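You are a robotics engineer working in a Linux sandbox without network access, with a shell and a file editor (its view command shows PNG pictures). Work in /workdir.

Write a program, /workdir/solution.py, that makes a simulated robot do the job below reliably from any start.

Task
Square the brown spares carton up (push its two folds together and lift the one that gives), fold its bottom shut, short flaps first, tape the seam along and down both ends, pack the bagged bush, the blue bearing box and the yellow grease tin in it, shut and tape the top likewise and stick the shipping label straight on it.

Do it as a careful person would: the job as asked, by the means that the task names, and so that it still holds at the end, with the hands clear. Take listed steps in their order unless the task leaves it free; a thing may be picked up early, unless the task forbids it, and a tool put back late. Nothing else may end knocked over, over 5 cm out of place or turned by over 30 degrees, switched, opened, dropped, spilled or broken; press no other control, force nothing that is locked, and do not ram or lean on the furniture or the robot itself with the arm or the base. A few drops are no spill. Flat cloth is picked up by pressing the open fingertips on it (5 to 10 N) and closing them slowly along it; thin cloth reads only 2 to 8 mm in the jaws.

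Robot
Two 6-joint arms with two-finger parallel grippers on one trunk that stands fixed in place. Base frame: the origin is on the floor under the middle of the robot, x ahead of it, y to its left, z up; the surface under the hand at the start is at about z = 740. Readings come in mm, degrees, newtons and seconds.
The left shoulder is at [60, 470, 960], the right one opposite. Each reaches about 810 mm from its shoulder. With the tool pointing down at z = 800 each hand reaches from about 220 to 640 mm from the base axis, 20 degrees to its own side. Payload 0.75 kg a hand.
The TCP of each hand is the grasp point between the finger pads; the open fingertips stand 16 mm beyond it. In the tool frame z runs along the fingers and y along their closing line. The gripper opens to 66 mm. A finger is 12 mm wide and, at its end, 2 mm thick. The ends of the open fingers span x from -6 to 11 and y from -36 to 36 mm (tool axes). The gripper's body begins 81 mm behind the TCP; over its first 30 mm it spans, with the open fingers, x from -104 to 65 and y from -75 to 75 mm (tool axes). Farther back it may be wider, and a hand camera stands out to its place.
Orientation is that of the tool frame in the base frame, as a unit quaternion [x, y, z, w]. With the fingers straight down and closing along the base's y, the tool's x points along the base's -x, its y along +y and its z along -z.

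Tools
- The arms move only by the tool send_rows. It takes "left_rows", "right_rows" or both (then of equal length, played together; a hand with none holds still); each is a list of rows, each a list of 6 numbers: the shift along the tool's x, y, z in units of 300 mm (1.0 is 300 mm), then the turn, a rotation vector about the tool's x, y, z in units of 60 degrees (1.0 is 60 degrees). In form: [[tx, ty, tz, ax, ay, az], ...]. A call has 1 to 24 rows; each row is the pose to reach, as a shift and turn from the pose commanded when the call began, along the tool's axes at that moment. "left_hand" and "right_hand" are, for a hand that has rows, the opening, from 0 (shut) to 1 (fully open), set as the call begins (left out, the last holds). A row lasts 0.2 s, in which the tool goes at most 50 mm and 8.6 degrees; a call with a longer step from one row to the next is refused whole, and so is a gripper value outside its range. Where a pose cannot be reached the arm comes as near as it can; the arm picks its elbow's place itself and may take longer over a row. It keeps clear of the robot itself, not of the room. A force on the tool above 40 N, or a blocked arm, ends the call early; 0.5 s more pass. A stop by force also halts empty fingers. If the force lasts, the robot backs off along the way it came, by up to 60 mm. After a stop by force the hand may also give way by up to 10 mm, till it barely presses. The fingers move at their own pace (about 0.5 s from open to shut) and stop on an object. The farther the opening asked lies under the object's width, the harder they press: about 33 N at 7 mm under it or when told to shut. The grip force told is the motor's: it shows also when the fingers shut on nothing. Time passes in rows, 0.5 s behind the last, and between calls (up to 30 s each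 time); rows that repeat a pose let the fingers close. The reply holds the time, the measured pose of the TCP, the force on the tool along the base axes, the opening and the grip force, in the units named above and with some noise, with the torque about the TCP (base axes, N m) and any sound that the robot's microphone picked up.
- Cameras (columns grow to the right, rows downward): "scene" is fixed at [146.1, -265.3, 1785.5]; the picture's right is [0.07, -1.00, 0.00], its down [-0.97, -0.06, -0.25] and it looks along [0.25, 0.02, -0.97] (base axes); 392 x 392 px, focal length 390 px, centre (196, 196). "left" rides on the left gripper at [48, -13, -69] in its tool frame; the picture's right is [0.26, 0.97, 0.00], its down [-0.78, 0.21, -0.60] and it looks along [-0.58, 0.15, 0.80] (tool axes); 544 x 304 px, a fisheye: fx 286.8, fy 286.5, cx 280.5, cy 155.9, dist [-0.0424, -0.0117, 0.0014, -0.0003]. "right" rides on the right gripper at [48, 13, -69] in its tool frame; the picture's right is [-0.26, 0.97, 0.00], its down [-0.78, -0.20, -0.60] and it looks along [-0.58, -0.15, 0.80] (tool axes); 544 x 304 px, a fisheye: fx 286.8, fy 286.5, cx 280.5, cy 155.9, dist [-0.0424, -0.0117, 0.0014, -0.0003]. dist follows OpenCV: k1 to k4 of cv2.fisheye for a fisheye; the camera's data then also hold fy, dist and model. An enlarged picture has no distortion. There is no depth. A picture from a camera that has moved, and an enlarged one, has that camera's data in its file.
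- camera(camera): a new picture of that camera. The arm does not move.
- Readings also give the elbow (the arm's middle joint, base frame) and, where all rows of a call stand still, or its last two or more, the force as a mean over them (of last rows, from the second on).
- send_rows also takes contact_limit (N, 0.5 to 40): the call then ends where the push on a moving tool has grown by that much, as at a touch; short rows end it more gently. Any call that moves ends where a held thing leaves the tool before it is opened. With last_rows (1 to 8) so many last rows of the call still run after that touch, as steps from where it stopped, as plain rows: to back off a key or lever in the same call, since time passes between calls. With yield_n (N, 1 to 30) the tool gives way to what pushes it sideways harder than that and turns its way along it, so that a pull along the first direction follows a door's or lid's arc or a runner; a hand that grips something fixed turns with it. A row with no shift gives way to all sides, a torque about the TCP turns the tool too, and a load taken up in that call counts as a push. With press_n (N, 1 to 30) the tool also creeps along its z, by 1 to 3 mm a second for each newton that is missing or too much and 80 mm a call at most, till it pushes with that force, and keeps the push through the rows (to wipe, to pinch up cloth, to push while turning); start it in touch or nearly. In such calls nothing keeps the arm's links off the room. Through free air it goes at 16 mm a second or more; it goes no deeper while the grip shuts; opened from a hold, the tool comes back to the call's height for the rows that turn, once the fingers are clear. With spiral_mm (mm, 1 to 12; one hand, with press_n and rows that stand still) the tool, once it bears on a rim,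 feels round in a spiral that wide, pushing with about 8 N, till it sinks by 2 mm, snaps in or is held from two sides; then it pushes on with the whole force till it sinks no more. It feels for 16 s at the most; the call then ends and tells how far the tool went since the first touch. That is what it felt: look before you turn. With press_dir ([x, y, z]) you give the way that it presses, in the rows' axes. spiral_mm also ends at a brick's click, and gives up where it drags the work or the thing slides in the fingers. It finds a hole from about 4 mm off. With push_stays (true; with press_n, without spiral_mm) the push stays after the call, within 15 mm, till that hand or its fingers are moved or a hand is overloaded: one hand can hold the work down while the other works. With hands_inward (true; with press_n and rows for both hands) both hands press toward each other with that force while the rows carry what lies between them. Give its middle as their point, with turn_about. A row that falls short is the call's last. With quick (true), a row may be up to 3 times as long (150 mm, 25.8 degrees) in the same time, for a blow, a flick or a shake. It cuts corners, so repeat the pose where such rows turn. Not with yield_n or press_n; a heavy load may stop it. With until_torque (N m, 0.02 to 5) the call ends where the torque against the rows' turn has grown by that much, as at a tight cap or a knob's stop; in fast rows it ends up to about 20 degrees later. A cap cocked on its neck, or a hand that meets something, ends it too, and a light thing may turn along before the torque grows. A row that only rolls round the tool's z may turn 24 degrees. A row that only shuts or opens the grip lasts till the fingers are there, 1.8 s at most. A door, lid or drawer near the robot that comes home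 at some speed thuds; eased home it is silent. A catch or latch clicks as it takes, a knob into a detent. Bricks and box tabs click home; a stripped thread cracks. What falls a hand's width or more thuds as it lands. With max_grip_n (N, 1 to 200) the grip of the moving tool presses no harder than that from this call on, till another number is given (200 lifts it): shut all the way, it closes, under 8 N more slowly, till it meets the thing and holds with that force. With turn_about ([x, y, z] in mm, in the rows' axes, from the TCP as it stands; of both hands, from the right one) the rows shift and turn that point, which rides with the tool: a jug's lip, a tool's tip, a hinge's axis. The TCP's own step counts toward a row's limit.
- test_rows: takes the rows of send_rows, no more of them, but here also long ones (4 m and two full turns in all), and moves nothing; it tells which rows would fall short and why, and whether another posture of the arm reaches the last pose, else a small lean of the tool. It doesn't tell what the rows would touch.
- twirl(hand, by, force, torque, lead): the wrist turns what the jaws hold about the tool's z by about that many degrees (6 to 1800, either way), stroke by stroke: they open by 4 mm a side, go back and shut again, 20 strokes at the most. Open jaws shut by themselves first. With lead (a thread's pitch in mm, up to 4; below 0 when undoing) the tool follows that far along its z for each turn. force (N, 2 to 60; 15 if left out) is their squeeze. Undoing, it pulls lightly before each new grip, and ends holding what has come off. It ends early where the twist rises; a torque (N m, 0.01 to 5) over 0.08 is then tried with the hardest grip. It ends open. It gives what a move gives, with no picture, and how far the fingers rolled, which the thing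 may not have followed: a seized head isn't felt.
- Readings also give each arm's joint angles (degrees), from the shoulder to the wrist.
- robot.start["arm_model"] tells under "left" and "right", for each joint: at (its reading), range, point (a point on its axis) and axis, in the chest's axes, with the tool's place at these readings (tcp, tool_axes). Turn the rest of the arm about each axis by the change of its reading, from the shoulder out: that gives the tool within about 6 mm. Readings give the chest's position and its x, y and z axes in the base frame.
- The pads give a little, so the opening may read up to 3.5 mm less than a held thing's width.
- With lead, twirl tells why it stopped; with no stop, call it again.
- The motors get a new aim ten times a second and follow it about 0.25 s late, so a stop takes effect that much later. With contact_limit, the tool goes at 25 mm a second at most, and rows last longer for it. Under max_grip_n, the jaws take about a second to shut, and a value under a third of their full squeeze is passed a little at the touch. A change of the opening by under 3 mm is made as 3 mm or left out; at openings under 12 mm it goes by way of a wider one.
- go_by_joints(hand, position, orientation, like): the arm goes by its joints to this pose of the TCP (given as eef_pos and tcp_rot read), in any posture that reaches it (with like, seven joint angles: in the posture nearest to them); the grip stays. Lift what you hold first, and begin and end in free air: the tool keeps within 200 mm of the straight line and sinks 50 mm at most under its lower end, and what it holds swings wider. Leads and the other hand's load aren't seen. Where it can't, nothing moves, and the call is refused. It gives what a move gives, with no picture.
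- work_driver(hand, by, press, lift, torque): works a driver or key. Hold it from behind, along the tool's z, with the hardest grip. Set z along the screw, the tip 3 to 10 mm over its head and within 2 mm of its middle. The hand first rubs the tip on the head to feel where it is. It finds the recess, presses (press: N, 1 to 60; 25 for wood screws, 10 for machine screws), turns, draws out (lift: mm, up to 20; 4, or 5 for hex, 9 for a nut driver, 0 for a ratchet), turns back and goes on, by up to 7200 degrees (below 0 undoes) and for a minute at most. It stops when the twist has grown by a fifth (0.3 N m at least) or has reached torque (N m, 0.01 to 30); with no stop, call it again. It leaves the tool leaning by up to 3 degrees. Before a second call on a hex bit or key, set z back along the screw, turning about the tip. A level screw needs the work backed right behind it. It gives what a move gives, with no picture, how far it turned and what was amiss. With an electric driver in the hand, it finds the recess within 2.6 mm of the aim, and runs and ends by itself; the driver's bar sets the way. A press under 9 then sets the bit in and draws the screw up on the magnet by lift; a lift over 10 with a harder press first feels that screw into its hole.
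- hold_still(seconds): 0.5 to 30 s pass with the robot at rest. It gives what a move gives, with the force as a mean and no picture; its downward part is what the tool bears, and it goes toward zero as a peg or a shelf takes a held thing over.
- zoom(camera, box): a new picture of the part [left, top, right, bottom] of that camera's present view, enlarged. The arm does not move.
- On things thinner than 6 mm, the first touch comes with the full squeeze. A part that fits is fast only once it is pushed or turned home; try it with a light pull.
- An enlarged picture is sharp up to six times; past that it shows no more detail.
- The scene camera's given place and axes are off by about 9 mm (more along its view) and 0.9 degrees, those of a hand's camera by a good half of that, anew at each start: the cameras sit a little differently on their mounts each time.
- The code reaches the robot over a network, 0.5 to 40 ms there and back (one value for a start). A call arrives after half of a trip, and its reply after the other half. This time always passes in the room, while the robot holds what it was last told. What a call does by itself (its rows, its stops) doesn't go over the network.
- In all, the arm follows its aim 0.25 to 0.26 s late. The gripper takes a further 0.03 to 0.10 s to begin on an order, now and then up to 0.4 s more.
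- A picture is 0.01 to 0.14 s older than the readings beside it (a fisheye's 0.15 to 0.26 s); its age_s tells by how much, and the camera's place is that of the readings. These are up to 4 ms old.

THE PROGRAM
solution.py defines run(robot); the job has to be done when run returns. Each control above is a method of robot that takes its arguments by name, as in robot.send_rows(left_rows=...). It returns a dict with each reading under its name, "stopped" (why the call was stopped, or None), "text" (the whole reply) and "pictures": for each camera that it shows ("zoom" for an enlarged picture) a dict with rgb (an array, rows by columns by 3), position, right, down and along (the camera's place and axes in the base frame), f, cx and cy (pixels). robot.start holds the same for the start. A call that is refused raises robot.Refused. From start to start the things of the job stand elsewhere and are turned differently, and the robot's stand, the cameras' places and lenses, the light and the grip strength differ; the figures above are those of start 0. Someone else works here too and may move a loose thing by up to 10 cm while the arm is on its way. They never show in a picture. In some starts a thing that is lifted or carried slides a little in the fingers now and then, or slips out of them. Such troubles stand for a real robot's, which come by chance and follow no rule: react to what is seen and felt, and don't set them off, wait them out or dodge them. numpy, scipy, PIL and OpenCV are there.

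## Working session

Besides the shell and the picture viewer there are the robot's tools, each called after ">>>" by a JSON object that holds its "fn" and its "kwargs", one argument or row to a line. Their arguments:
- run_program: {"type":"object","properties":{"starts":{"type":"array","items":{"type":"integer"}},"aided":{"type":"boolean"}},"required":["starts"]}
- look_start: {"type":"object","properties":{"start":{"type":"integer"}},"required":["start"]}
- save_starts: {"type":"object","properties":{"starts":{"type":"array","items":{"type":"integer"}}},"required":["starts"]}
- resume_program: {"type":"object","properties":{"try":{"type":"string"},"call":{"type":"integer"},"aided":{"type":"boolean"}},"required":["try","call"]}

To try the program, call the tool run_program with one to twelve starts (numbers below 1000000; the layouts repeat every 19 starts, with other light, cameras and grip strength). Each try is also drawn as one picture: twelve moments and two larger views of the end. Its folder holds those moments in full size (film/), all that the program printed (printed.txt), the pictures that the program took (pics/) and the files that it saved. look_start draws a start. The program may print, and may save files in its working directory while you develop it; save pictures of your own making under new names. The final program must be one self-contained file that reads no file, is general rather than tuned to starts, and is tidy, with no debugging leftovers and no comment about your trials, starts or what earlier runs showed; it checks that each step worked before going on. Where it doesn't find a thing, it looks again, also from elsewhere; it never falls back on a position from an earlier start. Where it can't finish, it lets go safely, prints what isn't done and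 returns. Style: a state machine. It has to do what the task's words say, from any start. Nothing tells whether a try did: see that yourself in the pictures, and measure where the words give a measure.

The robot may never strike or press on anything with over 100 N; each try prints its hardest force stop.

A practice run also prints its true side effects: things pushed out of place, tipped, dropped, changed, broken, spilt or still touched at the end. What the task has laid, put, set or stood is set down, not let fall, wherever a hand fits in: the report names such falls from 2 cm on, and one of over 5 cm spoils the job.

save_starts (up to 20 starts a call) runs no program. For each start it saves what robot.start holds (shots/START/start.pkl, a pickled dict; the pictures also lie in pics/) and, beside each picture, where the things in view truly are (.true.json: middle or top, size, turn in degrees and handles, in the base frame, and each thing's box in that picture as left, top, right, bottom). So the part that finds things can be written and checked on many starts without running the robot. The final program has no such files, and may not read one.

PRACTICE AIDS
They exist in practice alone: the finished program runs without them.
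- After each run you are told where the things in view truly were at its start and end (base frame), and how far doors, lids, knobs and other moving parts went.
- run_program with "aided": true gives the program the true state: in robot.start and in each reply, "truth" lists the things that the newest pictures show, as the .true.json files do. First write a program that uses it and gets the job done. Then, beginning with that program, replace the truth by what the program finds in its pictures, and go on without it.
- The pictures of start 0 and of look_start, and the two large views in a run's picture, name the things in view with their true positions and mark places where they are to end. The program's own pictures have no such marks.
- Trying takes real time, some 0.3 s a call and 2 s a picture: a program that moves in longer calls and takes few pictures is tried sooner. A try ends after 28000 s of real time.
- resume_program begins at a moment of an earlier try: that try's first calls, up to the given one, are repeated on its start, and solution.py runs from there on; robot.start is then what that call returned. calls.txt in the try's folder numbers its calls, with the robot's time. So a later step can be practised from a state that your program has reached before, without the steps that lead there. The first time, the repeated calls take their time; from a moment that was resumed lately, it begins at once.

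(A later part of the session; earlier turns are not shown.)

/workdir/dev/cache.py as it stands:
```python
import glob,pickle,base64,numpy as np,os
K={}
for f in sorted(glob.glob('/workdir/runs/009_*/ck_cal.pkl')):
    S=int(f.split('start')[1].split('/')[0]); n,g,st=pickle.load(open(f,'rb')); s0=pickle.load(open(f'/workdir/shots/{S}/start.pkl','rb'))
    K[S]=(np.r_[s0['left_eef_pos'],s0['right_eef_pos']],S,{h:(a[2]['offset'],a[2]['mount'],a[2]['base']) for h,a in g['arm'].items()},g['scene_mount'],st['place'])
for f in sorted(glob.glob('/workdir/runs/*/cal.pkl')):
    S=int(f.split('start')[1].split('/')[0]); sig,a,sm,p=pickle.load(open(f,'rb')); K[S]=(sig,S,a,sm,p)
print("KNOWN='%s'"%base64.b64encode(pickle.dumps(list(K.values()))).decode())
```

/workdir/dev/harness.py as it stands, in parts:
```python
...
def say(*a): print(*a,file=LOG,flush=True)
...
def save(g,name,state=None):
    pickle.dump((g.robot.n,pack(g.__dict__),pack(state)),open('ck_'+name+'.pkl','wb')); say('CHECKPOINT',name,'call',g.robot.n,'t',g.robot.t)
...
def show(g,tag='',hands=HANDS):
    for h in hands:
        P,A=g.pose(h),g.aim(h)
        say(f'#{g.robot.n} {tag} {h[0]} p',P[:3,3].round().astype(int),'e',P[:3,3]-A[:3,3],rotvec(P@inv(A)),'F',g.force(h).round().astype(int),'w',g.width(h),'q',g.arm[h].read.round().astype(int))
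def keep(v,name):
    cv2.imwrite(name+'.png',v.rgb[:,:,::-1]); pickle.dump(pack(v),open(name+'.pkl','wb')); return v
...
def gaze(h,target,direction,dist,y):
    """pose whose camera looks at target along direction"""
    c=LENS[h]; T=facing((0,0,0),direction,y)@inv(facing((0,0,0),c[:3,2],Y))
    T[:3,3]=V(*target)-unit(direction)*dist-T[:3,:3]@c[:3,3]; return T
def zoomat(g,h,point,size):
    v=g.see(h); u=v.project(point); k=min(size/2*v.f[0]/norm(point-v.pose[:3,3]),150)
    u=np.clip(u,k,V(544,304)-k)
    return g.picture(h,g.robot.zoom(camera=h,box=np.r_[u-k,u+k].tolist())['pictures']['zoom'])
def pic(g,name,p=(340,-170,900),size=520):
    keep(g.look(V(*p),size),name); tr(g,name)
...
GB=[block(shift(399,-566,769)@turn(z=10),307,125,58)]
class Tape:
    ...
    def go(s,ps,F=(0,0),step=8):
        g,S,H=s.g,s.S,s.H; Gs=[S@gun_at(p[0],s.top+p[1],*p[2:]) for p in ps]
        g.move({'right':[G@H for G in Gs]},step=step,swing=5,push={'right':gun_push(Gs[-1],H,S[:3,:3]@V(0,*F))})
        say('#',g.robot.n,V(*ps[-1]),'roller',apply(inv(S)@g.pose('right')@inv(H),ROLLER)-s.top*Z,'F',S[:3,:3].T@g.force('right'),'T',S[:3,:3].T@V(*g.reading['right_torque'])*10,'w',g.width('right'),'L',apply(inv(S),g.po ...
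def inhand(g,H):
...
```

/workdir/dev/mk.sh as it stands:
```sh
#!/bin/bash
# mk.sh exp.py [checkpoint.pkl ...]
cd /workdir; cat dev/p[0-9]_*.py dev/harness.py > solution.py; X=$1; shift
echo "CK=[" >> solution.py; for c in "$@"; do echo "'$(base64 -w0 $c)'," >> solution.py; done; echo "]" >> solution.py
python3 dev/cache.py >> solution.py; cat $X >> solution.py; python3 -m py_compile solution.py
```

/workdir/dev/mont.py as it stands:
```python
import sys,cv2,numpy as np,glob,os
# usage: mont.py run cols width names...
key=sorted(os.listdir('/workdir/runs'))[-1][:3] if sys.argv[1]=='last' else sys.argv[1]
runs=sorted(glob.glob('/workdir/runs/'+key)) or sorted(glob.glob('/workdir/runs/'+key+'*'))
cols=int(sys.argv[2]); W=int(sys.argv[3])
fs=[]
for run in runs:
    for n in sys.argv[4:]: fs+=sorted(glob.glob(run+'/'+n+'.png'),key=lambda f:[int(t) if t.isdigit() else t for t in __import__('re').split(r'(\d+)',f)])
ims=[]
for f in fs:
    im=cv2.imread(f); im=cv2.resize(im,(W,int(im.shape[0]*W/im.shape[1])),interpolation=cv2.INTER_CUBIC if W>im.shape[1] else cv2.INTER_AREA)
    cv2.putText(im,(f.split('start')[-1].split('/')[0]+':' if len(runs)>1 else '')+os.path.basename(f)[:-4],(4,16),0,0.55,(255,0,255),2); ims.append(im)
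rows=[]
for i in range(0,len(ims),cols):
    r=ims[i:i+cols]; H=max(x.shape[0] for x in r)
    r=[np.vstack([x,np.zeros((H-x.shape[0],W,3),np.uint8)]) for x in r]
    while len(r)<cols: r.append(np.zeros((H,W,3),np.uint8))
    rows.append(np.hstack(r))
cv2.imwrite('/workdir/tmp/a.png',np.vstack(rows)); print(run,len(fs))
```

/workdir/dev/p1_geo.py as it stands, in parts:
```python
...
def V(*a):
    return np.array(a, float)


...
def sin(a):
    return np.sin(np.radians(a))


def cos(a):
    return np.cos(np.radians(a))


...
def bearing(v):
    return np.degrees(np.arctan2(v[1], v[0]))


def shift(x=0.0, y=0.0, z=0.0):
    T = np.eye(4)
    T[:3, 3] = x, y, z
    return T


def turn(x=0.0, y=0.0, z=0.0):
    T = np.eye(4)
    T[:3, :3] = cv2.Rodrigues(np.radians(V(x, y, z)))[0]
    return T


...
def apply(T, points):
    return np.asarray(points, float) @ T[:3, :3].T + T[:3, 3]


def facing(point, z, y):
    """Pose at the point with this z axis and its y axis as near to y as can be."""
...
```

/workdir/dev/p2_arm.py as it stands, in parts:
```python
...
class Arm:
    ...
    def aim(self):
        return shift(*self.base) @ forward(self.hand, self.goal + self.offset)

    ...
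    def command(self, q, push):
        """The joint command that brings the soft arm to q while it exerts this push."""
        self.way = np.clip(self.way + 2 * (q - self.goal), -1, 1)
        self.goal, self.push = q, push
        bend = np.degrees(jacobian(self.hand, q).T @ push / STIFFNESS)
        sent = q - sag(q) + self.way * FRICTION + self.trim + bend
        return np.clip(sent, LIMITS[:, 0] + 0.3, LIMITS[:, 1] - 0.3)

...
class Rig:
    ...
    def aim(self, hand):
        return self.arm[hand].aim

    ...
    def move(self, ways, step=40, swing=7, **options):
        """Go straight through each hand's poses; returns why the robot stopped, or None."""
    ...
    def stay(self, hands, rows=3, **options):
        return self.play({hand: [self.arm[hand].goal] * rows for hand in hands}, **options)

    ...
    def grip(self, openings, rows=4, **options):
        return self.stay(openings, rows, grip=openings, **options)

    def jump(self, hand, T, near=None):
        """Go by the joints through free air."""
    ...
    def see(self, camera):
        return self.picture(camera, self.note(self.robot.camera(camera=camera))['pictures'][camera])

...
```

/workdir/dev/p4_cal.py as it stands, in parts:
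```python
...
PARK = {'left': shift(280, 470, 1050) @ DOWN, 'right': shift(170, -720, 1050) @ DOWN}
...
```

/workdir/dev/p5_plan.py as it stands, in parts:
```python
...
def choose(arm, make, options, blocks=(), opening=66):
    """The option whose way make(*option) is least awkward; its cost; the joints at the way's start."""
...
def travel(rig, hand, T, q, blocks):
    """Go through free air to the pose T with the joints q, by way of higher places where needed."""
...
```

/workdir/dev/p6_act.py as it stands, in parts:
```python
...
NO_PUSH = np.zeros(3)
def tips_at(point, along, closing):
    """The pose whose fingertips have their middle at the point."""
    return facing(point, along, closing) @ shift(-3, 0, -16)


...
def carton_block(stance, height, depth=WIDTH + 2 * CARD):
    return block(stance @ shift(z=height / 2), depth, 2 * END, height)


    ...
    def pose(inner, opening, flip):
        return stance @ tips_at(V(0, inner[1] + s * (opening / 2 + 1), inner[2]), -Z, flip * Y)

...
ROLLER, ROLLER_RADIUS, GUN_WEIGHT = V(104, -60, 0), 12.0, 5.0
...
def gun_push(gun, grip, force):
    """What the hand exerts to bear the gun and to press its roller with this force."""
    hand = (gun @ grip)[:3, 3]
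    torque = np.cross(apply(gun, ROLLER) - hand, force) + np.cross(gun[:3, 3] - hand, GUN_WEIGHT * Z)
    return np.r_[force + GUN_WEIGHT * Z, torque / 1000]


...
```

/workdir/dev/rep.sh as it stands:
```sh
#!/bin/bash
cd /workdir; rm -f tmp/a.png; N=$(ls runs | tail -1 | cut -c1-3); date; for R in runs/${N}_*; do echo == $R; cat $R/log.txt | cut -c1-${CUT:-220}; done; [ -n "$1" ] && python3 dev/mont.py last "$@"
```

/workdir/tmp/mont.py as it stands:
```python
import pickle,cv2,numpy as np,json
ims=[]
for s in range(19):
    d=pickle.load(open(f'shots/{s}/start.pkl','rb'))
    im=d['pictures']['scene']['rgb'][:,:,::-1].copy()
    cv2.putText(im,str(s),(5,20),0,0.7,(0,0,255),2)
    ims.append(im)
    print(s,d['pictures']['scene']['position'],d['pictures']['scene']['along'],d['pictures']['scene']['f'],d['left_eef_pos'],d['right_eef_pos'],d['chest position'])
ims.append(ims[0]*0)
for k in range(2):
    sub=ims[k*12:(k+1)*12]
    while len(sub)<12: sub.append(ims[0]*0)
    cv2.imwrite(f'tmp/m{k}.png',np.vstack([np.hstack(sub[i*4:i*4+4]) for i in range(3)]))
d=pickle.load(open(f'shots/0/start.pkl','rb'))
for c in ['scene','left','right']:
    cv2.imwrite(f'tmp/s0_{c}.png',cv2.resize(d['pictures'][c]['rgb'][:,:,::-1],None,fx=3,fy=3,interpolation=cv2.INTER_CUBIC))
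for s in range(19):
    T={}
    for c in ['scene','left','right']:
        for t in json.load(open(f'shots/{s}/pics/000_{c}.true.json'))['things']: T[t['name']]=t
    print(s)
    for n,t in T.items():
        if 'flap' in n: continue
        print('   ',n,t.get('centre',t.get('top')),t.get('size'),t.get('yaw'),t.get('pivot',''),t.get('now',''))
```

View /workdir/tmp/a.png

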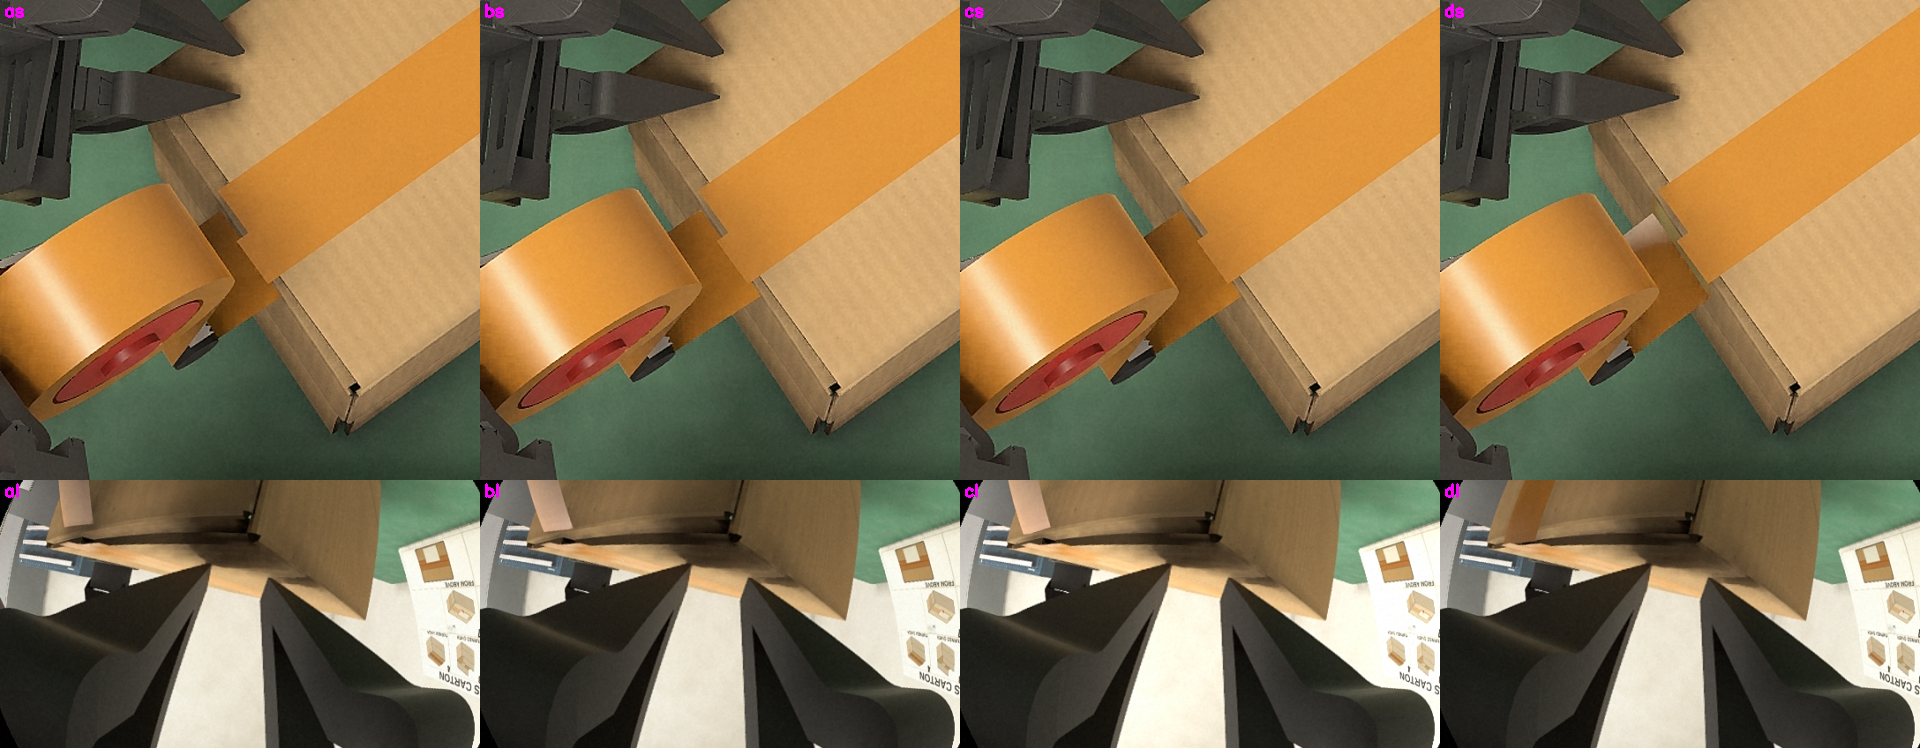

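```bash
cd /workdir && cat >> dev/harness.py <<'EOF'
def twist(t): return (t.S[:3,:3].T@V(*t.g.reading['right_torque']))[0]
def bear(t,p,s,F,free,push):
    """s: +1 presses toward +y"""
    lever=(176*cos(p[2])+33*sin(p[2]))/1000
    for _ in range(4):
        t.go([p]*2,(s*push,0)); f=-s*(twist(t)-free)/lever; say('     felt %.1f push %.1f'%(f,push))
        if abs(f-F)<0.3: break
        push+=np.clip(1.3*(F-f),-2,2.5)
    return push,lever
EOF
cat > dev/e18.py <<'EOF'
def main(g,st):
    S,G,H=st['S'],st['G'],st['H']; top=191.3; t=Tape(g,S,top,H)
    g.stay(['left'],3,push={'left':-16*Z})
    for n,F in (('a',2.1),('b',2.7),('c',3.3),('d',4.0)):
        t.go([(-160,-55,5)],step=15); t.go([(-141,-55,5)],step=5); free=twist(t)
        push,lever=bear(t,(-135.7,-55,5),1,F,free,F+1)
        for z in (-30,-8):
            t.go([(-135.7,z,5)],(push,0),step=5); say('     felt %.1f'%(-(twist(t)-free)/lever))
        t.go([(-150,-8,5)],(0,0)); t.go([(-150,50,5)],(0,0),step=12); keep(zoomat(g,'left',apply(S,V(0,-135,top+20)),200),n+'l'); inhand(g,H)
EOF
dev/mk.sh dev/e18.py runs/041_start13/ck_gun.pkl
```

```text
(no output)
```

>>> {"fn": "resume_program", "kwargs": {
  "try": "041_start13",
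  "call": 102,
  "aided": true
}}

```text
start 13: the program ran to its end; ended at 194 s after 49 calls; force stops 0; side effects: spares carton back bottom is still touched; spares carton front bottom is still touched; spares gun is still touched; picture: runs/046_start13/film.png
truly, at the start (base frame, mm): brown spares carton middle [370.0, -145.0, 742.0], turned -90.0 degrees; bagged bush middle [369.0, 117.0, 760.0], turned 138.0 degrees; brown spares carton inside top [325.0, -145.0, 828.0], turned -90.0 degrees; blue bearing box middle [284.0, 238.0, 751.0], turned -159.0 degrees; yellow grease tin middle [261.0, 49.0, 755.0], turned -103.0 degrees; shipping label middle [500.0, 80.0, 815.0], turned -90.0 degrees; label feeder middle [526.0, 80.0, 777.0], turned -90.0 degrees; brown spares carton left bottom flap middle [280.0, -110.0, 749.0], turned to 0.0 degrees (shut 90.0, open 0.0); brown spares carton left wall middle [370.0, -110.0, 749.0], turned to 2.0 degrees (shut 90.0, open 0.0); brown spares carton front bottom flap middle [276.0, -145.0, 742.0], turned to 0.0 degrees (shut 90.0, open 0.0); brown spares carton left top flap middle [460.0, -110.0, 749.0], turned to 0.0 degrees (shut 90.0, open 0.0); brown spares carton back bottom flap middle [276.0, -315.0, 752.0], turned to 0.0 degrees (shut 90.0, open 0.0); brown spares carton back wall middle [370.0, -315.0, 752.0], turned to 178.0 degrees (shut 90.0, open 0.0); brown spares carton front top flap middle [464.0, -145.0, 742.0], turned to 0.0 degrees (shut 90.0, open 0.0); brown spares carton back top flap middle [464.0, -315.0, 752.0], turned to 0.0 degrees (shut 90.0, open 0.0)
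truly, at the end (base frame, mm): brown spares carton middle [279.0, -219.0, 876.0], turned -59.0 degrees; bagged bush middle [369.0, 117.0, 760.0], turned 138.0 degrees; brown spares carton inside top [353.0, -174.0, 921.0], turned -59.0 degrees; blue bearing box middle [284.0, 238.0, 751.0], turned -159.0 degrees; yellow grease tin middle [261.0, 49.0, 755.0], turned -103.0 degrees; shipping label middle [500.0, 80.0, 815.0], turned -90.0 degrees; brown spares carton left bottom flap middle [312.0, -110.0, 923.0], turned to 90.0 degrees (shut 90.0, open 0.0); red tape gun middle [460.0, -341.0, 1121.0], turned -20.0 degrees; brown spares carton left wall middle [291.0, -73.0, 876.0], turned to 87.7 degrees (shut 90.0, open 0.0); brown spares carton front bottom flap middle [316.0, -197.0, 927.0], turned to 90.3 degrees (shut 90.0, open 0.0); brown spares carton back bottom flap middle [393.0, -157.0, 927.0], turned to 90.3 degrees (shut 90.0, open 0.0); brown spares carton back wall middle [430.0, -134.0, 876.0], turned to 92.3 degrees (shut 90.0, open 0.0); brown spares carton left top flap middle [291.0, -73.0, 786.0], turned to -0.0 degrees (shut 90.0, open 0.0); brown spares carton right bottom flap middle [397.0, -243.0, 923.0], turned to 90.1 degrees (shut 90.0, open 0.0); brown spares carton front top flap middle [280.0, -219.0, 783.0], turned to 1.3 degrees (shut 90.0, open 0.0); brown spares carton right wall middle [418.0, -281.0, 876.0], turned to 87.7 degrees (shut 90.0, open 0.0)
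truly, parts that move: brown spares carton left bottom flap turns from 90 (shut) to 0 (open) degrees: 0 at the start, 0 to 90 on the way, 90 at the end; brown spares carton left wall turns from 90 (shut) to 0 (open) degrees: 2 at the start, 2 to 87.8 on the way, 87.7 at the end; brown spares carton front bottom flap turns from 90 (shut) to 0 (open) degrees: 0 at the start, 0 to 90.3 on the way, 90.3 at the end; brown spares carton left top flap turns from 90 (shut) to 0 (open) degrees: 0 at the start, 0 to 0 on the way, -0 at the end; brown spares carton back bottom flap turns from 90 (shut) to 0 (open) degrees: 0 at the start, 0 to 90.3 on the way, 90.3 at the end; brown spares carton back wall turns from 90 (shut) to 0 (open) degrees: 178 at the start, 92.2 to 178 on the way, 92.3 at the end; brown spares carton front top flap turns from 90 (shut) to 0 (open) degrees: 0 at the start, 0 to 1.3 on the way, 1.3 at the end; brown spares carton back top flap turns from 90 (shut) to 0 (open) degrees: 0 at the start, 0 to 0 on the way, 0 at the end
```

```bash
cd /workdir && CUT=130 dev/rep.sh 4 400 '?l' | grep -v TRUTH
```

```text
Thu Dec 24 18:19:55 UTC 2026
== runs/046_start13
resumed 0.3
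# 104 [-160.  -55.    5.] roller [   1.3 -161.4  -52.6] F [ 0.1  0.1 -2.9] T [0.9 0.2 0.6] w 21.8 L [  1.  98. 205.] [ 1.  2. 17.]
# 105 [-141.  -55.    5.] roller [   0.6 -143.2  -52.5] F [ 3.5 -1.3 -3.2] T [1.7 0.1 0.3] w 21.8 L [  1.  98. 205.] [-0.  2. 17.]
# 106 [-135.7  -55.     5. ] roller [   2.7 -132.6  -51.4] F [ 2.4 -1.9 -3.4] T [-2.9 -0.7 -0.1] w 21.8 L [  1.  98. 205.] [ 0.  1
     felt 2.6 push 3.1
# 107 [-135.7  -55.     5. ] roller [   3.3 -132.8  -51.2] F [ 2.5 -2.1 -4. ] T [-2.1  0.7  0.1] w 21.8 L [  1.  98. 206.] [ 0.  2
     felt 2.2 push 2.5
# 108 [-135.7  -30.     5. ] roller [   1.3 -132.2  -28.2] F [-0.4 -0.8 -6.5] T [-1.3 -1.6 -0.5] w 21.8 L [  1.  98. 206.] [ 0.  2
     felt 1.7
# 109 [-135.7   -8.     5. ] roller [   2.2 -132.1   -5.5] F [ 0.7 -1.1 -6.6] T [-1.2 -1.2 -0.3] w 21.8 L [  1.  98. 206.] [ 1.  1
     felt 1.6
# 110 [-150.   -8.    5.] roller [   1.8 -151.7   -1.6] F [-2.7  1.7 -5.7] T [ 0.6 -1.2 -0.8] w 21.8 L [  1.  98. 206.] [ 1.  1. 1
# 111 [-150.   50.    5.] roller [   0.3 -151.    51.7] F [ 1.2 -0.  -5.8] T [ 1.  -0.8  0.1] w 21.8 L [  0.  98. 206.] [-0.  0. 1
   INHAND scene mid [ 9.6  4.6 -5.8] handle [10.   5.   0.9] roller~ [  8.9   4.1 -15.8] w 21.8 27.8 q [ 18. -19. 107.  12.  37. -
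# 115 [-160.  -55.    5.] roller [   2.6 -159.9  -50.5] F [-0.1  0.4 -2.7] T [1.6 0.5 0.3] w 21.8 L [  0.  98. 206.] [ 1. -0. 18.]
# 116 [-141.  -55.    5.] roller [   2.9 -143.4  -51.7] F [ 3.  -1.7 -4.4] T [1.2 0.3 0.4] w 21.8 L [  1.  98. 206.] [ 1.  0. 18.]
# 117 [-135.7  -55.     5. ] roller [   3.6 -133.1  -50.9] F [ 3.3 -3.  -4.5] T [-2.9 -0.2 -0.3] w 21.8 L [  1.  98. 206.] [ 1.  1
     felt 2.3 push 3.7
# 118 [-135.7  -55.     5. ] roller [   3.2 -132.   -50.9] F [ 3.2 -2.9 -4. ] T [-4.  -0.8 -0.5] w 21.8 L [  1.  98. 206.] [ 0. -1
     felt 2.9 push 4.2
# 119 [-135.7  -30.     5. ] roller [   1.5 -131.   -28.5] F [ 0.6 -3.1 -5.7] T [-3.5 -1.  -0.7] w 21.8 L [  1.  98. 206.] [ 0. -0
     felt 2.7
# 120 [-135.7   -8.     5. ] roller [   1.6 -130.7   -6.3] F [ 1.2 -2.6 -6.5] T [-3.7 -1.1 -0.9] w 21.8 L [  1.  98. 206.] [ 0.  0
     felt 2.8
# 121 [-150.   -8.    5.] roller [   0.6 -150.2   -4.1] F [-2.1  1.2 -5.7] T [ 0.7 -1.   0.1] w 21.8 L [  1.  98. 206.] [ 0.  0. 1
# 122 [-150.   50.    5.] roller [  -0.1 -150.8   53. ] F [-0.1 -0.8 -5.6] T [ 0.8 -0.8 -0.2] w 21.8 L [  1.  98. 206.] [-0.  1. 1
   INHAND scene mid [ 9.9  5.1 -5.1] handle [9.3 4.7 0.7] roller~ [ 10.9   5.8 -13.8] w 21.8 27.8 q [ 18. -19. 107.  12.  37. -22.
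# 126 [-160.  -55.    5.] roller [   1.4 -161.5  -51.7] F [ 0.2  0.5 -2. ] T [1.3 0.  0.4] w 21.8 L [  1.  98. 206.] [ 0.  0. 18.]
# 127 [-141.  -55.    5.] roller [   1.5 -143.7  -51.8] F [ 3.4 -0.8 -3.5] T [ 1.8  0.2 -0.1] w 21.8 L [  1.  98. 206.] [ 0.  1. 1
# 128 [-135.7  -55.     5. ] roller [   3.6 -131.9  -50.5] F [ 2.6 -2.8 -3.9] T [-5.2 -0.3 -0.3] w 21.8 L [  1.  98. 206.] [ 1. -0
     felt 3.9 push 4.3
# 129 [-135.7  -55.     5. ] roller [   2.3 -131.4  -51.6] F [ 2.3 -2.  -3.5] T [-2.1 -0.7 -0.3] w 21.8 L [  1.  98. 206.] [ 0. -0
     felt 2.2 push 3.5
# 130 [-135.7  -55.     5. ] roller [   3.  -131.4  -50.7] F [ 2.8 -3.5 -3. ] T [-5.4  0.5 -1. ] w 21.8 L [  1.  98. 206.] [-0. -0
     felt 4.0 push 5.0
# 131 [-135.7  -55.     5. ] roller [   2.1 -130.9  -51.1] F [ 3.2 -3.1 -4.7] T [-3.3 -1.3 -0.7] w 21.8 L [  1.  98. 206.] [ 0.  0
     felt 2.9 push 4.0
# 132 [-135.7  -30.     5. ] roller [   1.6 -130.8  -27.4] F [ 0.8 -2.9 -6.9] T [-6.2 -0.9 -0.9] w 21.8 L [  1.  98. 205.] [ 0.  1
     felt 4.5
# 133 [-135.7   -8.     5. ] roller [   0.6 -130.6   -6.1] F [ 0.1 -2.4 -5.6] T [-5.  -0.6 -0.8] w 21.8 L [  1.  98. 205.] [-0. -0
     felt 3.8
# 134 [-150.   -8.    5.] roller [   1.3 -151.4   -2.2] F [-0.7  0.6 -4.5] T [0.9 0.4 0. ] w 21.8 L [  1.  98. 205.] [-1. -0. 18.]
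# 135 [-150.   50.    5.] roller [   1.9 -153.4   52.6] F [ 0.1  0.6 -6.6] T [ 1.  -0.9 -0.1] w 21.8 L [  1.  98. 205.] [-1.  0. 1
   INHAND scene mid [ 9.5  4.  -5.1] handle [9.8 3.8 0.5] roller~ [  9.2   4.3 -13.5] w 21.8 27.6 q [ 18. -19. 107.  13.  37. -23.
# 139 [-160.  -55.    5.] roller [   0.6 -161.   -53.2] F [ 0.7  0.8 -3.1] T [ 1.3 -0.1  0.6] w 21.8 L [  1.  98. 205.] [ 0.  0. 1
# 140 [-141.  -55.    5.] roller [   0.2 -143.6  -53.1] F [ 2.8 -0.4 -3.3] T [1.3 0.5 0.1] w 21.8 L [  1.  98. 205.] [-0.  1. 18.]
# 141 [-135.7  -55.     5. ] roller [   2.5 -131.3  -51.3] F [ 3.3 -3.8 -4.3] T [-4.  -0.2 -0.6] w 21.8 L [  1.  98. 205.] [-0. -0
     felt 3.0 push 5.0
# 142 [-135.7  -55.     5. ] roller [   3.3 -129.   -51. ] F [ 2.5 -4.3 -2.8] T [-6.8  1.4 -0.5] w 22.1 L [  1.  98. 205.] [ 0.  0
     felt 4.5 push 6.3
# 143 [-135.7  -55.     5. ] roller [   2.8 -129.1  -51. ] F [ 3.8 -3.8 -4.6] T [-6.7  0.3 -0.4] w 22.1 L [  1.  98. 205.] [ 1.  1
     felt 4.5 push 5.6
# 144 [-135.7  -55.     5. ] roller [   0.8 -127.7  -52.2] F [ 3.  -3.1 -4.5] T [-3.1 -0.  -0.2] w 22.1 L [  1.  98. 205.] [-0. -0
     felt 2.5 push 5.0
# 145 [-135.7  -30.     5. ] roller [   1.3 -126.8  -27.8] F [ 0.8 -5.4 -6.1] T [-6.2 -0.4 -0.9] w 22.1 L [  1.  98. 205.] [ 0.  1
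     felt 4.2
# 146 [-135.7   -8.     5. ] roller [   1.5 -124.6   -6.6] F [ 1.3 -4.  -5.7] T [-7.4 -0.8 -1.2] w 22.1 L [  1.  98. 206.] [-1.  1
     felt 4.9
# 147 [-150.   -8.    5.] roller [   1.  -151.8   -2.6] F [-1.8  0.4 -5. ] T [ 0.7 -0.6  0. ] w 21.8 L [ -1.  98. 205.] [-0. -0. 1
# 148 [-150.   50.    5.] roller [  -0.4 -152.9   52.9] F [ 0.1  0.3 -6.2] T [ 1.5 -1.   0.1] w 21.8 L [ -1.  98. 205.] [ 1.  0. 1
   INHAND scene mid [ 9.9  4.7 -5.8] handle [10.2  4.   1. ] roller~ [  9.6   5.8 -16. ] w 21.8 28.2 q [ 18. -19. 107.  12.  37. -
/workdir/runs/046_start13 4
```

View /workdir/tmp/a.png

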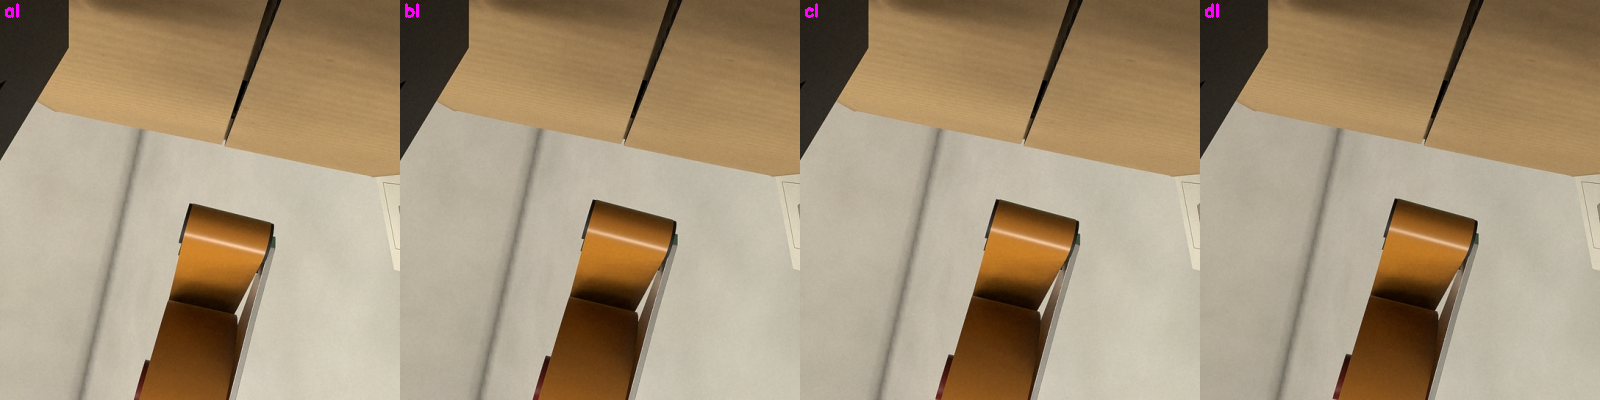

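```bash
cd /workdir && tail -3 runs/046_start13/calls.txt | cut -c1-200 && cat >> dev/harness.py <<'EOF'
def putback(g,G,H):
    lifted=shift(z=150)@G@H; upright=facing(V(400,-500,1100),-Z,lifted[:3,1])
    swing=(bearing(g.aim('right')[:3,1])-bearing(upright[:3,1]))%360
    turns=[shift(*upright[:3,3])@turn(z=swing*t)@shift(*-upright[:3,3])@upright for t in (1,2/3,1/3,0)]
    g.move({'right':turns[0]},step=25,swing=5,push={'right':gun_push(turns[0]@inv(H),H,NO_PUSH)})
    g.move({'right':turns[1:]},swing=6,push={'right':gun_push(upright@inv(H),H,NO_PUSH)})
    g.move({'right':[lifted,shift(z=35)@G@H]},step=25,swing=5,push={'right':gun_push(G,H,NO_PUSH)}); inhand(g,H)
    g.move({'right':G@H},step=6,push={'right':NO_PUSH}); show(g,'down',['right'])
    g.move({'right':[G@H]*3+[G@H@shift(z=-60),lifted]},step=20,grip={'right':48}); pic(g,'back',G[:3,3],400)
def seewall(g,S,top,name):
    tgt=apply(S,V(0,-124,top-30))
    def make(a,e): return [gaze('right',tgt,S[:3,:3]@V(sin(e),cos(e),-0.7),230,V(cos(a),sin(a),0))@turn(y=8)]
    o,_,q=choose(g.arm['right'],make,[(a,e) for a in (0,30,180,210) for e in (0,20,40)],B+GB); travel(g,'right',make(*o)[0],q,B+GB+[carton_block(S,top)]); g.grip({'right':66},2)
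    keep(zoomat(g,'right',tgt,200),name)
EOF
cat > dev/e19.py <<'EOF'
def main(g,st):
    S,G,H=st['S'],st['G'],st['H']; top=191.3; t=Tape(g,S,top,H)
    a=g.arm['right']; a.goal=a.read.copy(); a.sent=a.command(a.read,gun_push(g.pose('right')@inv(H),H,NO_PUSH))
    putback(g,G,H); seewall(g,S,top,'w')
EOF
dev/mk.sh dev/e19.py runs/041_start13/ck_gun.pkl;  python3 dev/dry.py 13 0
```

```text
149 194.4 s camera
150 194.4 s zoom
151 194.5 s zoom
resumed 0.0
CHOSE right [210.  40.] 8 [   7.   -9.  116.    9.   58. -101.]
t 23 calls 14
```

>>> {"fn": "resume_program", "kwargs": {
  "try": "046_start13",
  "call": 151,
  "aided": true
}}

```text
start 13: the program ran to its end; ended at 220 s after 12 calls; force stops 0; side effects: spares carton back bottom is still touched; spares carton front bottom is still touched; picture: runs/047_start13/film.png
truly, at the start (base frame, mm): brown spares carton middle [370.0, -145.0, 742.0], turned -90.0 degrees; bagged bush middle [369.0, 117.0, 760.0], turned 138.0 degrees; brown spares carton inside top [325.0, -145.0, 828.0], turned -90.0 degrees; blue bearing box middle [284.0, 238.0, 751.0], turned -159.0 degrees; yellow grease tin middle [261.0, 49.0, 755.0], turned -103.0 degrees; shipping label middle [500.0, 80.0, 815.0], turned -90.0 degrees; label feeder middle [526.0, 80.0, 777.0], turned -90.0 degrees; brown spares carton left bottom flap middle [280.0, -110.0, 749.0], turned to 0.0 degrees (shut 90.0, open 0.0); brown spares carton left wall middle [370.0, -110.0, 749.0], turned to 2.0 degrees (shut 90.0, open 0.0); brown spares carton front bottom flap middle [276.0, -145.0, 742.0], turned to 0.0 degrees (shut 90.0, open 0.0); brown spares carton left top flap middle [460.0, -110.0, 749.0], turned to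 0.0 degrees (shut 90.0, open 0.0); brown spares carton back bottom flap middle [276.0, -315.0, 752.0], turned to 0.0 degrees (shut 90.0, open 0.0); brown spares carton back wall middle [370.0, -315.0, 752.0], turned to 178.0 degrees (shut 90.0, open 0.0); brown spares carton front top flap middle [464.0, -145.0, 742.0], turned to 0.0 degrees (shut 90.0, open 0.0); brown spares carton back top flap middle [464.0, -315.0, 752.0], turned to 0.0 degrees (shut 90.0, open 0.0)
truly, at the end (base frame, mm): brown spares carton middle [279.0, -219.0, 876.0], turned -59.0 degrees; bagged bush middle [369.0, 117.0, 760.0], turned 138.0 degrees; brown spares carton inside top [353.0, -174.0, 921.0], turned -59.0 degrees; blue bearing box middle [284.0, 238.0, 751.0], turned -159.0 degrees; yellow grease tin middle [261.0, 49.0, 755.0], turned -103.0 degrees; shipping label middle [500.0, 80.0, 815.0], turned -90.0 degrees; brown spares carton left bottom flap middle [312.0, -110.0, 923.0], turned to 90.0 degrees (shut 90.0, open 0.0); brown spares carton left wall middle [291.0, -73.0, 876.0], turned to 87.7 degrees (shut 90.0, open 0.0); brown spares carton front bottom flap middle [316.0, -197.0, 927.0], turned to 90.3 degrees (shut 90.0, open 0.0); brown spares carton back bottom flap middle [393.0, -157.0, 927.0], turned to 90.3 degrees (shut 90.0, open 0.0); brown spares carton back wall middle [430.0, -134.0, 876.0], turned to 92.3 degrees (shut 90.0, open 0.0); brown spares carton left top flap middle [291.0, -73.0, 786.0], turned to -0.0 degrees (shut 90.0, open 0.0); brown spares carton right wall middle [418.0, -281.0, 876.0], turned to 87.7 degrees (shut 90.0, open 0.0); brown spares carton right bottom flap middle [397.0, -243.0, 923.0], turned to 90.1 degrees (shut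 90.0, open 0.0); brown spares carton front top flap middle [280.0, -219.0, 783.0], turned to 1.3 degrees (shut 90.0, open 0.0); brown spares carton right top flap middle [418.0, -281.0, 787.0], turned to -0.0 degrees (shut 90.0, open 0.0)
truly, parts that move: brown spares carton left bottom flap turns from 90 (shut) to 0 (open) degrees: 0 at the start, 0 to 90 on the way, 90 at the end; brown spares carton left wall turns from 90 (shut) to 0 (open) degrees: 2 at the start, 2 to 87.7 on the way, 87.7 at the end; brown spares carton front bottom flap turns from 90 (shut) to 0 (open) degrees: 0 at the start, 0 to 90.3 on the way, 90.3 at the end; brown spares carton left top flap turns from 90 (shut) to 0 (open) degrees: 0 at the start, 0 to 0 on the way, -0 at the end; brown spares carton back bottom flap turns from 90 (shut) to 0 (open) degrees: 0 at the start, 0 to 90.3 on the way, 90.3 at the end; brown spares carton back wall turns from 90 (shut) to 0 (open) degrees: 178 at the start, 92.3 to 178 on the way, 92.3 at the end; brown spares carton front top flap turns from 90 (shut) to 0 (open) degrees: 0 at the start, 0 to 1.3 on the way, 1.3 at the end; brown spares carton back top flap turns from 90 (shut) to 0 (open) degrees: 0 at the start, 0 to 0 on the way, 0 at the end
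```

```bash
cd /workdir && CUT=170 dev/rep.sh 2 500 'w' back
```

```text
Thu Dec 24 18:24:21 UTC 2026
== runs/047_start13
resumed 43.7
   INHAND scene mid [ 7.1 -2.2 -4.8] handle [ 7.3 -3.1  3.5] roller~ [  6.8  -0.8 -17.3] w 21.8 27.7 q [-35.  13. 145. 100.  24.  40.]
#108 down r p [ 365 -584  759] e [-3.6  4.3  1.4] [ 0.1  0.1 -0.4] F [-5  1  9] w 21.8 q [-35  22 145 117  26  21]
   TRUTH back carton@[ 279 -219  876] y-59.0 t90 bbf=90 bw=92 fbf=90 ftf=1 lbf=90 ltf=-0 lw=88 rbf=90 rw=88 red tape gun@[ 402 -563  769] y9.0 t0
CHOSE right [210.  40.] 8 [   7.   -9.  116.    9.   58. -101.]
/workdir/runs/047_start13 2
```

View /workdir/tmp/a.png

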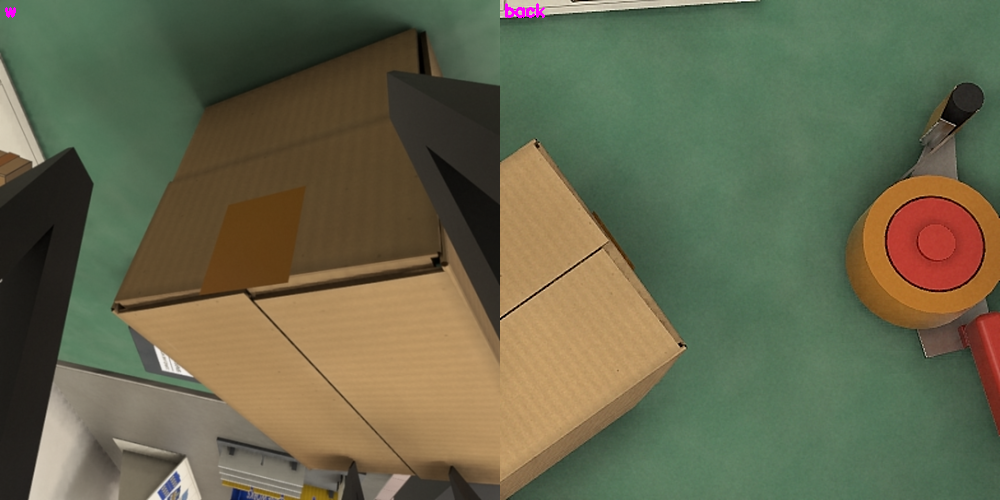

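```bash
cd /workdir && cat > dev/e20.py <<'EOF'
def corner(S,top,head,lean,z=0,x=58,y=85):
    d=V(sin(head),cos(head),0)
    return S@tips_at(V(x,y,top+3+z),-d*sin(lean)-Z*cos(lean),V(cos(head),-sin(head),0))
def main(g,st):
    S,G,H=st['S'],st['G'],st['H']; top=191.3; t=Tape(g,S,top,H)
    def roller(): return apply(inv(S)@g.pose('right')@inv(H),ROLLER)-top*Z
    def felt(L): 
        T=g.pose('right')[:3,2]@V(*g.reading['right_torque'])/0.82
        say('      z %.0f felt %.1f'%(roller()[2],abs(T-0.31*sin(L)-0.09*cos(L))/(0.176*cos(L)+0.033*sin(L))))
    g.stay(['left'],3,push={'left':-16*Z})
    t.go([(-160,-62,5)],step=15); t.go([(-141,-62,5)],step=5); felt(5)
    for z,F in zip(np.linspace(-62,-6,8),np.linspace(2,5.5,8)):
        t.go([(-135.7,z,5)],(F,0),step=4); felt(5)
    dy=roller()[1]+135.7
    t.go([(-135.7,3,5)],(5,0),step=4); t.go([(-131,14,6),(-124+dy,19,8),(-115+dy,19,10)],(0,0),step=4)
    t.go([(-115+dy,14,10)]*3,(0,-8),step=4); dz=roller()[2]-12
    t.go([(-60,12+dz,15),(10,12+dz,18)],(0,-8))
    g.move({'left':shift(*S[:3,:3]@V(0,10,25))@g.aim('left')},step=10,push={'left':NO_PUSH})
    g.move({'left':[corner(S,top,40,58,30),corner(S,top,40,58,8)]},step=20,swing=3,grip={'left':20})
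    g.move({'left':corner(S,top,40,58)},step=5); g.stay(['left'],3,push={'left':-16*Z}); save(g,'corner',dict(S=S,G=G,H=H,dy=dy,dz=dz))
    t.go([(60,12+dz,30),(105,12+dz,50)],(0,-7)); t.go([(123,12+dz,57)],(0,-6),step=4)
    t.go([(123.7+12*sin(a),12*cos(a)+dz-4,62) for a in (30,60,90)],(-4,-1),step=3)
    t.go([(135.7,-10,62)],(-6,0),step=3); felt(62)
    for z,F in zip(np.linspace(-20,-65,6),np.linspace(6,2.5,6)):
        t.go([(135.7,z,62)],(-F,0),step=4); felt(62)
    inhand(g,H); save(g,'wall',dict(S=S,G=G,H=H))
    t.go([(150,-62,55)],(0,0),step=5); t.go([(160,-55,25)],(0,0),step=5); keep(g.see('left'),'al')
    t.go([(165,-45,10)],(0,0),step=5); keep(g.see('left'),'bl')
    t.go([(175,20,10)],(0,0),step=8); keep(g.see('left'),'cl')
    t.go([(150,70,10),(0,80,10)],(0,0),step=20); keep(g.see('left'),'dl')
    putback(g,G,H); seewall(g,S,top,'w')
    g.move({'left':shift(*S[:3,:3]@V(0,60,60))@g.aim('left')},push={'left':NO_PUSH})
    tgt=apply(S,V(0,124,top-30))
    def make(a,e): return [gaze('left',tgt,S[:3,:3]@V(sin(e),-cos(e),-0.7),230,V(cos(a),sin(a),0))@turn(y=8)]
    o,_,q=choose(g.arm['left'],make,[(a,e) for a in (0,30,180,210) for e in (0,-20,-40)],B+GB); travel(g,'left',make(*o)[0],q,B+GB+[carton_block(S,top)]); g.grip({'left':66},2)
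    keep(zoomat(g,'left',tgt,200),'v'); g.jump('left',PARK['left']); g.jump('right',PARK['right']); pic(g,'top',S[:3,3]+190*Z,330); save(g,'taped',dict(S=S,G=G,H=H))
EOF
dev/mk.sh dev/e20.py runs/041_start13/ck_gun.pkl;  python3 dev/dry.py 13 0
```

```text
resumed 0.0
CHECKPOINT corner call 121 t 29.1
CHECKPOINT wall call 134 t 47.70000000000002
CHOSE right [210.  40.] 8 [   7.   -9.  116.    9.   58. -101.]
CHOSE left [30.  0.] 3 [68. 15. 86.  4. 65.  0.]
CHECKPOINT taped call 165 t 93.10000000000002
t 93 calls 63
```

>>> {"fn": "resume_program", "kwargs": {
  "try": "041_start13",
  "call": 102,
  "aided": true
}}

```text
start 13: the program ran to its end; ended at 243 s after 59 calls; force stops 0; side effects: none; picture: runs/048_start13/film.png
truly, at the start (base frame, mm): brown spares carton middle [370.0, -145.0, 742.0], turned -90.0 degrees; bagged bush middle [369.0, 117.0, 760.0], turned 138.0 degrees; brown spares carton inside top [325.0, -145.0, 828.0], turned -90.0 degrees; blue bearing box middle [284.0, 238.0, 751.0], turned -159.0 degrees; yellow grease tin middle [261.0, 49.0, 755.0], turned -103.0 degrees; shipping label middle [500.0, 80.0, 815.0], turned -90.0 degrees; label feeder middle [526.0, 80.0, 777.0], turned -90.0 degrees; brown spares carton left bottom flap middle [280.0, -110.0, 749.0], turned to 0.0 degrees (shut 90.0, open 0.0); brown spares carton left wall middle [370.0, -110.0, 749.0], turned to 2.0 degrees (shut 90.0, open 0.0); brown spares carton front bottom flap middle [276.0, -145.0, 742.0], turned to 0.0 degrees (shut 90.0, open 0.0); brown spares carton left top flap middle [460.0, -110.0, 749.0], turned to 0.0 degrees (shut 90.0, open 0.0); brown spares carton back bottom flap middle [276.0, -315.0, 752.0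], turned to 0.0 degrees (shut 90.0, open 0.0); brown spares carton back wall middle [370.0, -315.0, 752.0], turned to 178.0 degrees (shut 90.0, open 0.0); brown spares carton front top flap middle [464.0, -145.0, 742.0], turned to 0.0 degrees (shut 90.0, open 0.0); brown spares carton back top flap middle [464.0, -315.0, 752.0], turned to 0.0 degrees (shut 90.0, open 0.0)
truly, at the end (base frame, mm): brown spares carton middle [282.0, -217.0, 876.0], turned -59.0 degrees; bagged bush middle [369.0, 117.0, 760.0], turned 138.0 degrees; brown spares carton inside top [356.0, -172.0, 921.0], turned -59.0 degrees; blue bearing box middle [284.0, 238.0, 751.0], turned -159.0 degrees; yellow grease tin middle [261.0, 49.0, 755.0], turned -103.0 degrees; shipping label middle [500.0, 80.0, 815.0], turned -90.0 degrees; red tape gun middle [406.0, -568.0, 769.0], turned 10.0 degrees
truly, parts that move: brown spares carton left bottom flap turns from 90 (shut) to 0 (open) degrees: 0 at the start, 0 to 90.3 on the way, 90.1 at the end; brown spares carton left wall turns from 90 (shut) to 0 (open) degrees: 2 at the start, 2 to 87.7 on the way, 87.7 at the end; brown spares carton front bottom flap turns from 90 (shut) to 0 (open) degrees: 0 at the start, 0 to 90.3 on the way, 89.9 at the end; brown spares carton left top flap turns from 90 (shut) to 0 (open) degrees: 0 at the start, 0 to 0 on the way, -0 at the end; brown spares carton back bottom flap turns from 90 (shut) to 0 (open) degrees: 0 at the start, 0 to 90.3 on the way, 90.3 at the end; brown spares carton back wall turns from 90 (shut) to 0 (open) degrees: 178 at the start, 92.3 to 178 on the way, 92.3 at the end; brown spares carton front top flap turns from 90 (shut) to 0 (open) degrees: 0 at the start, -3.3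 to 1.3 on the way, -0.8 at the end; brown spares carton back top flap turns from 90 (shut) to 0 (open) degrees: 0 at the start, 0 to 7.1 on the way, 2.2 at the end
```

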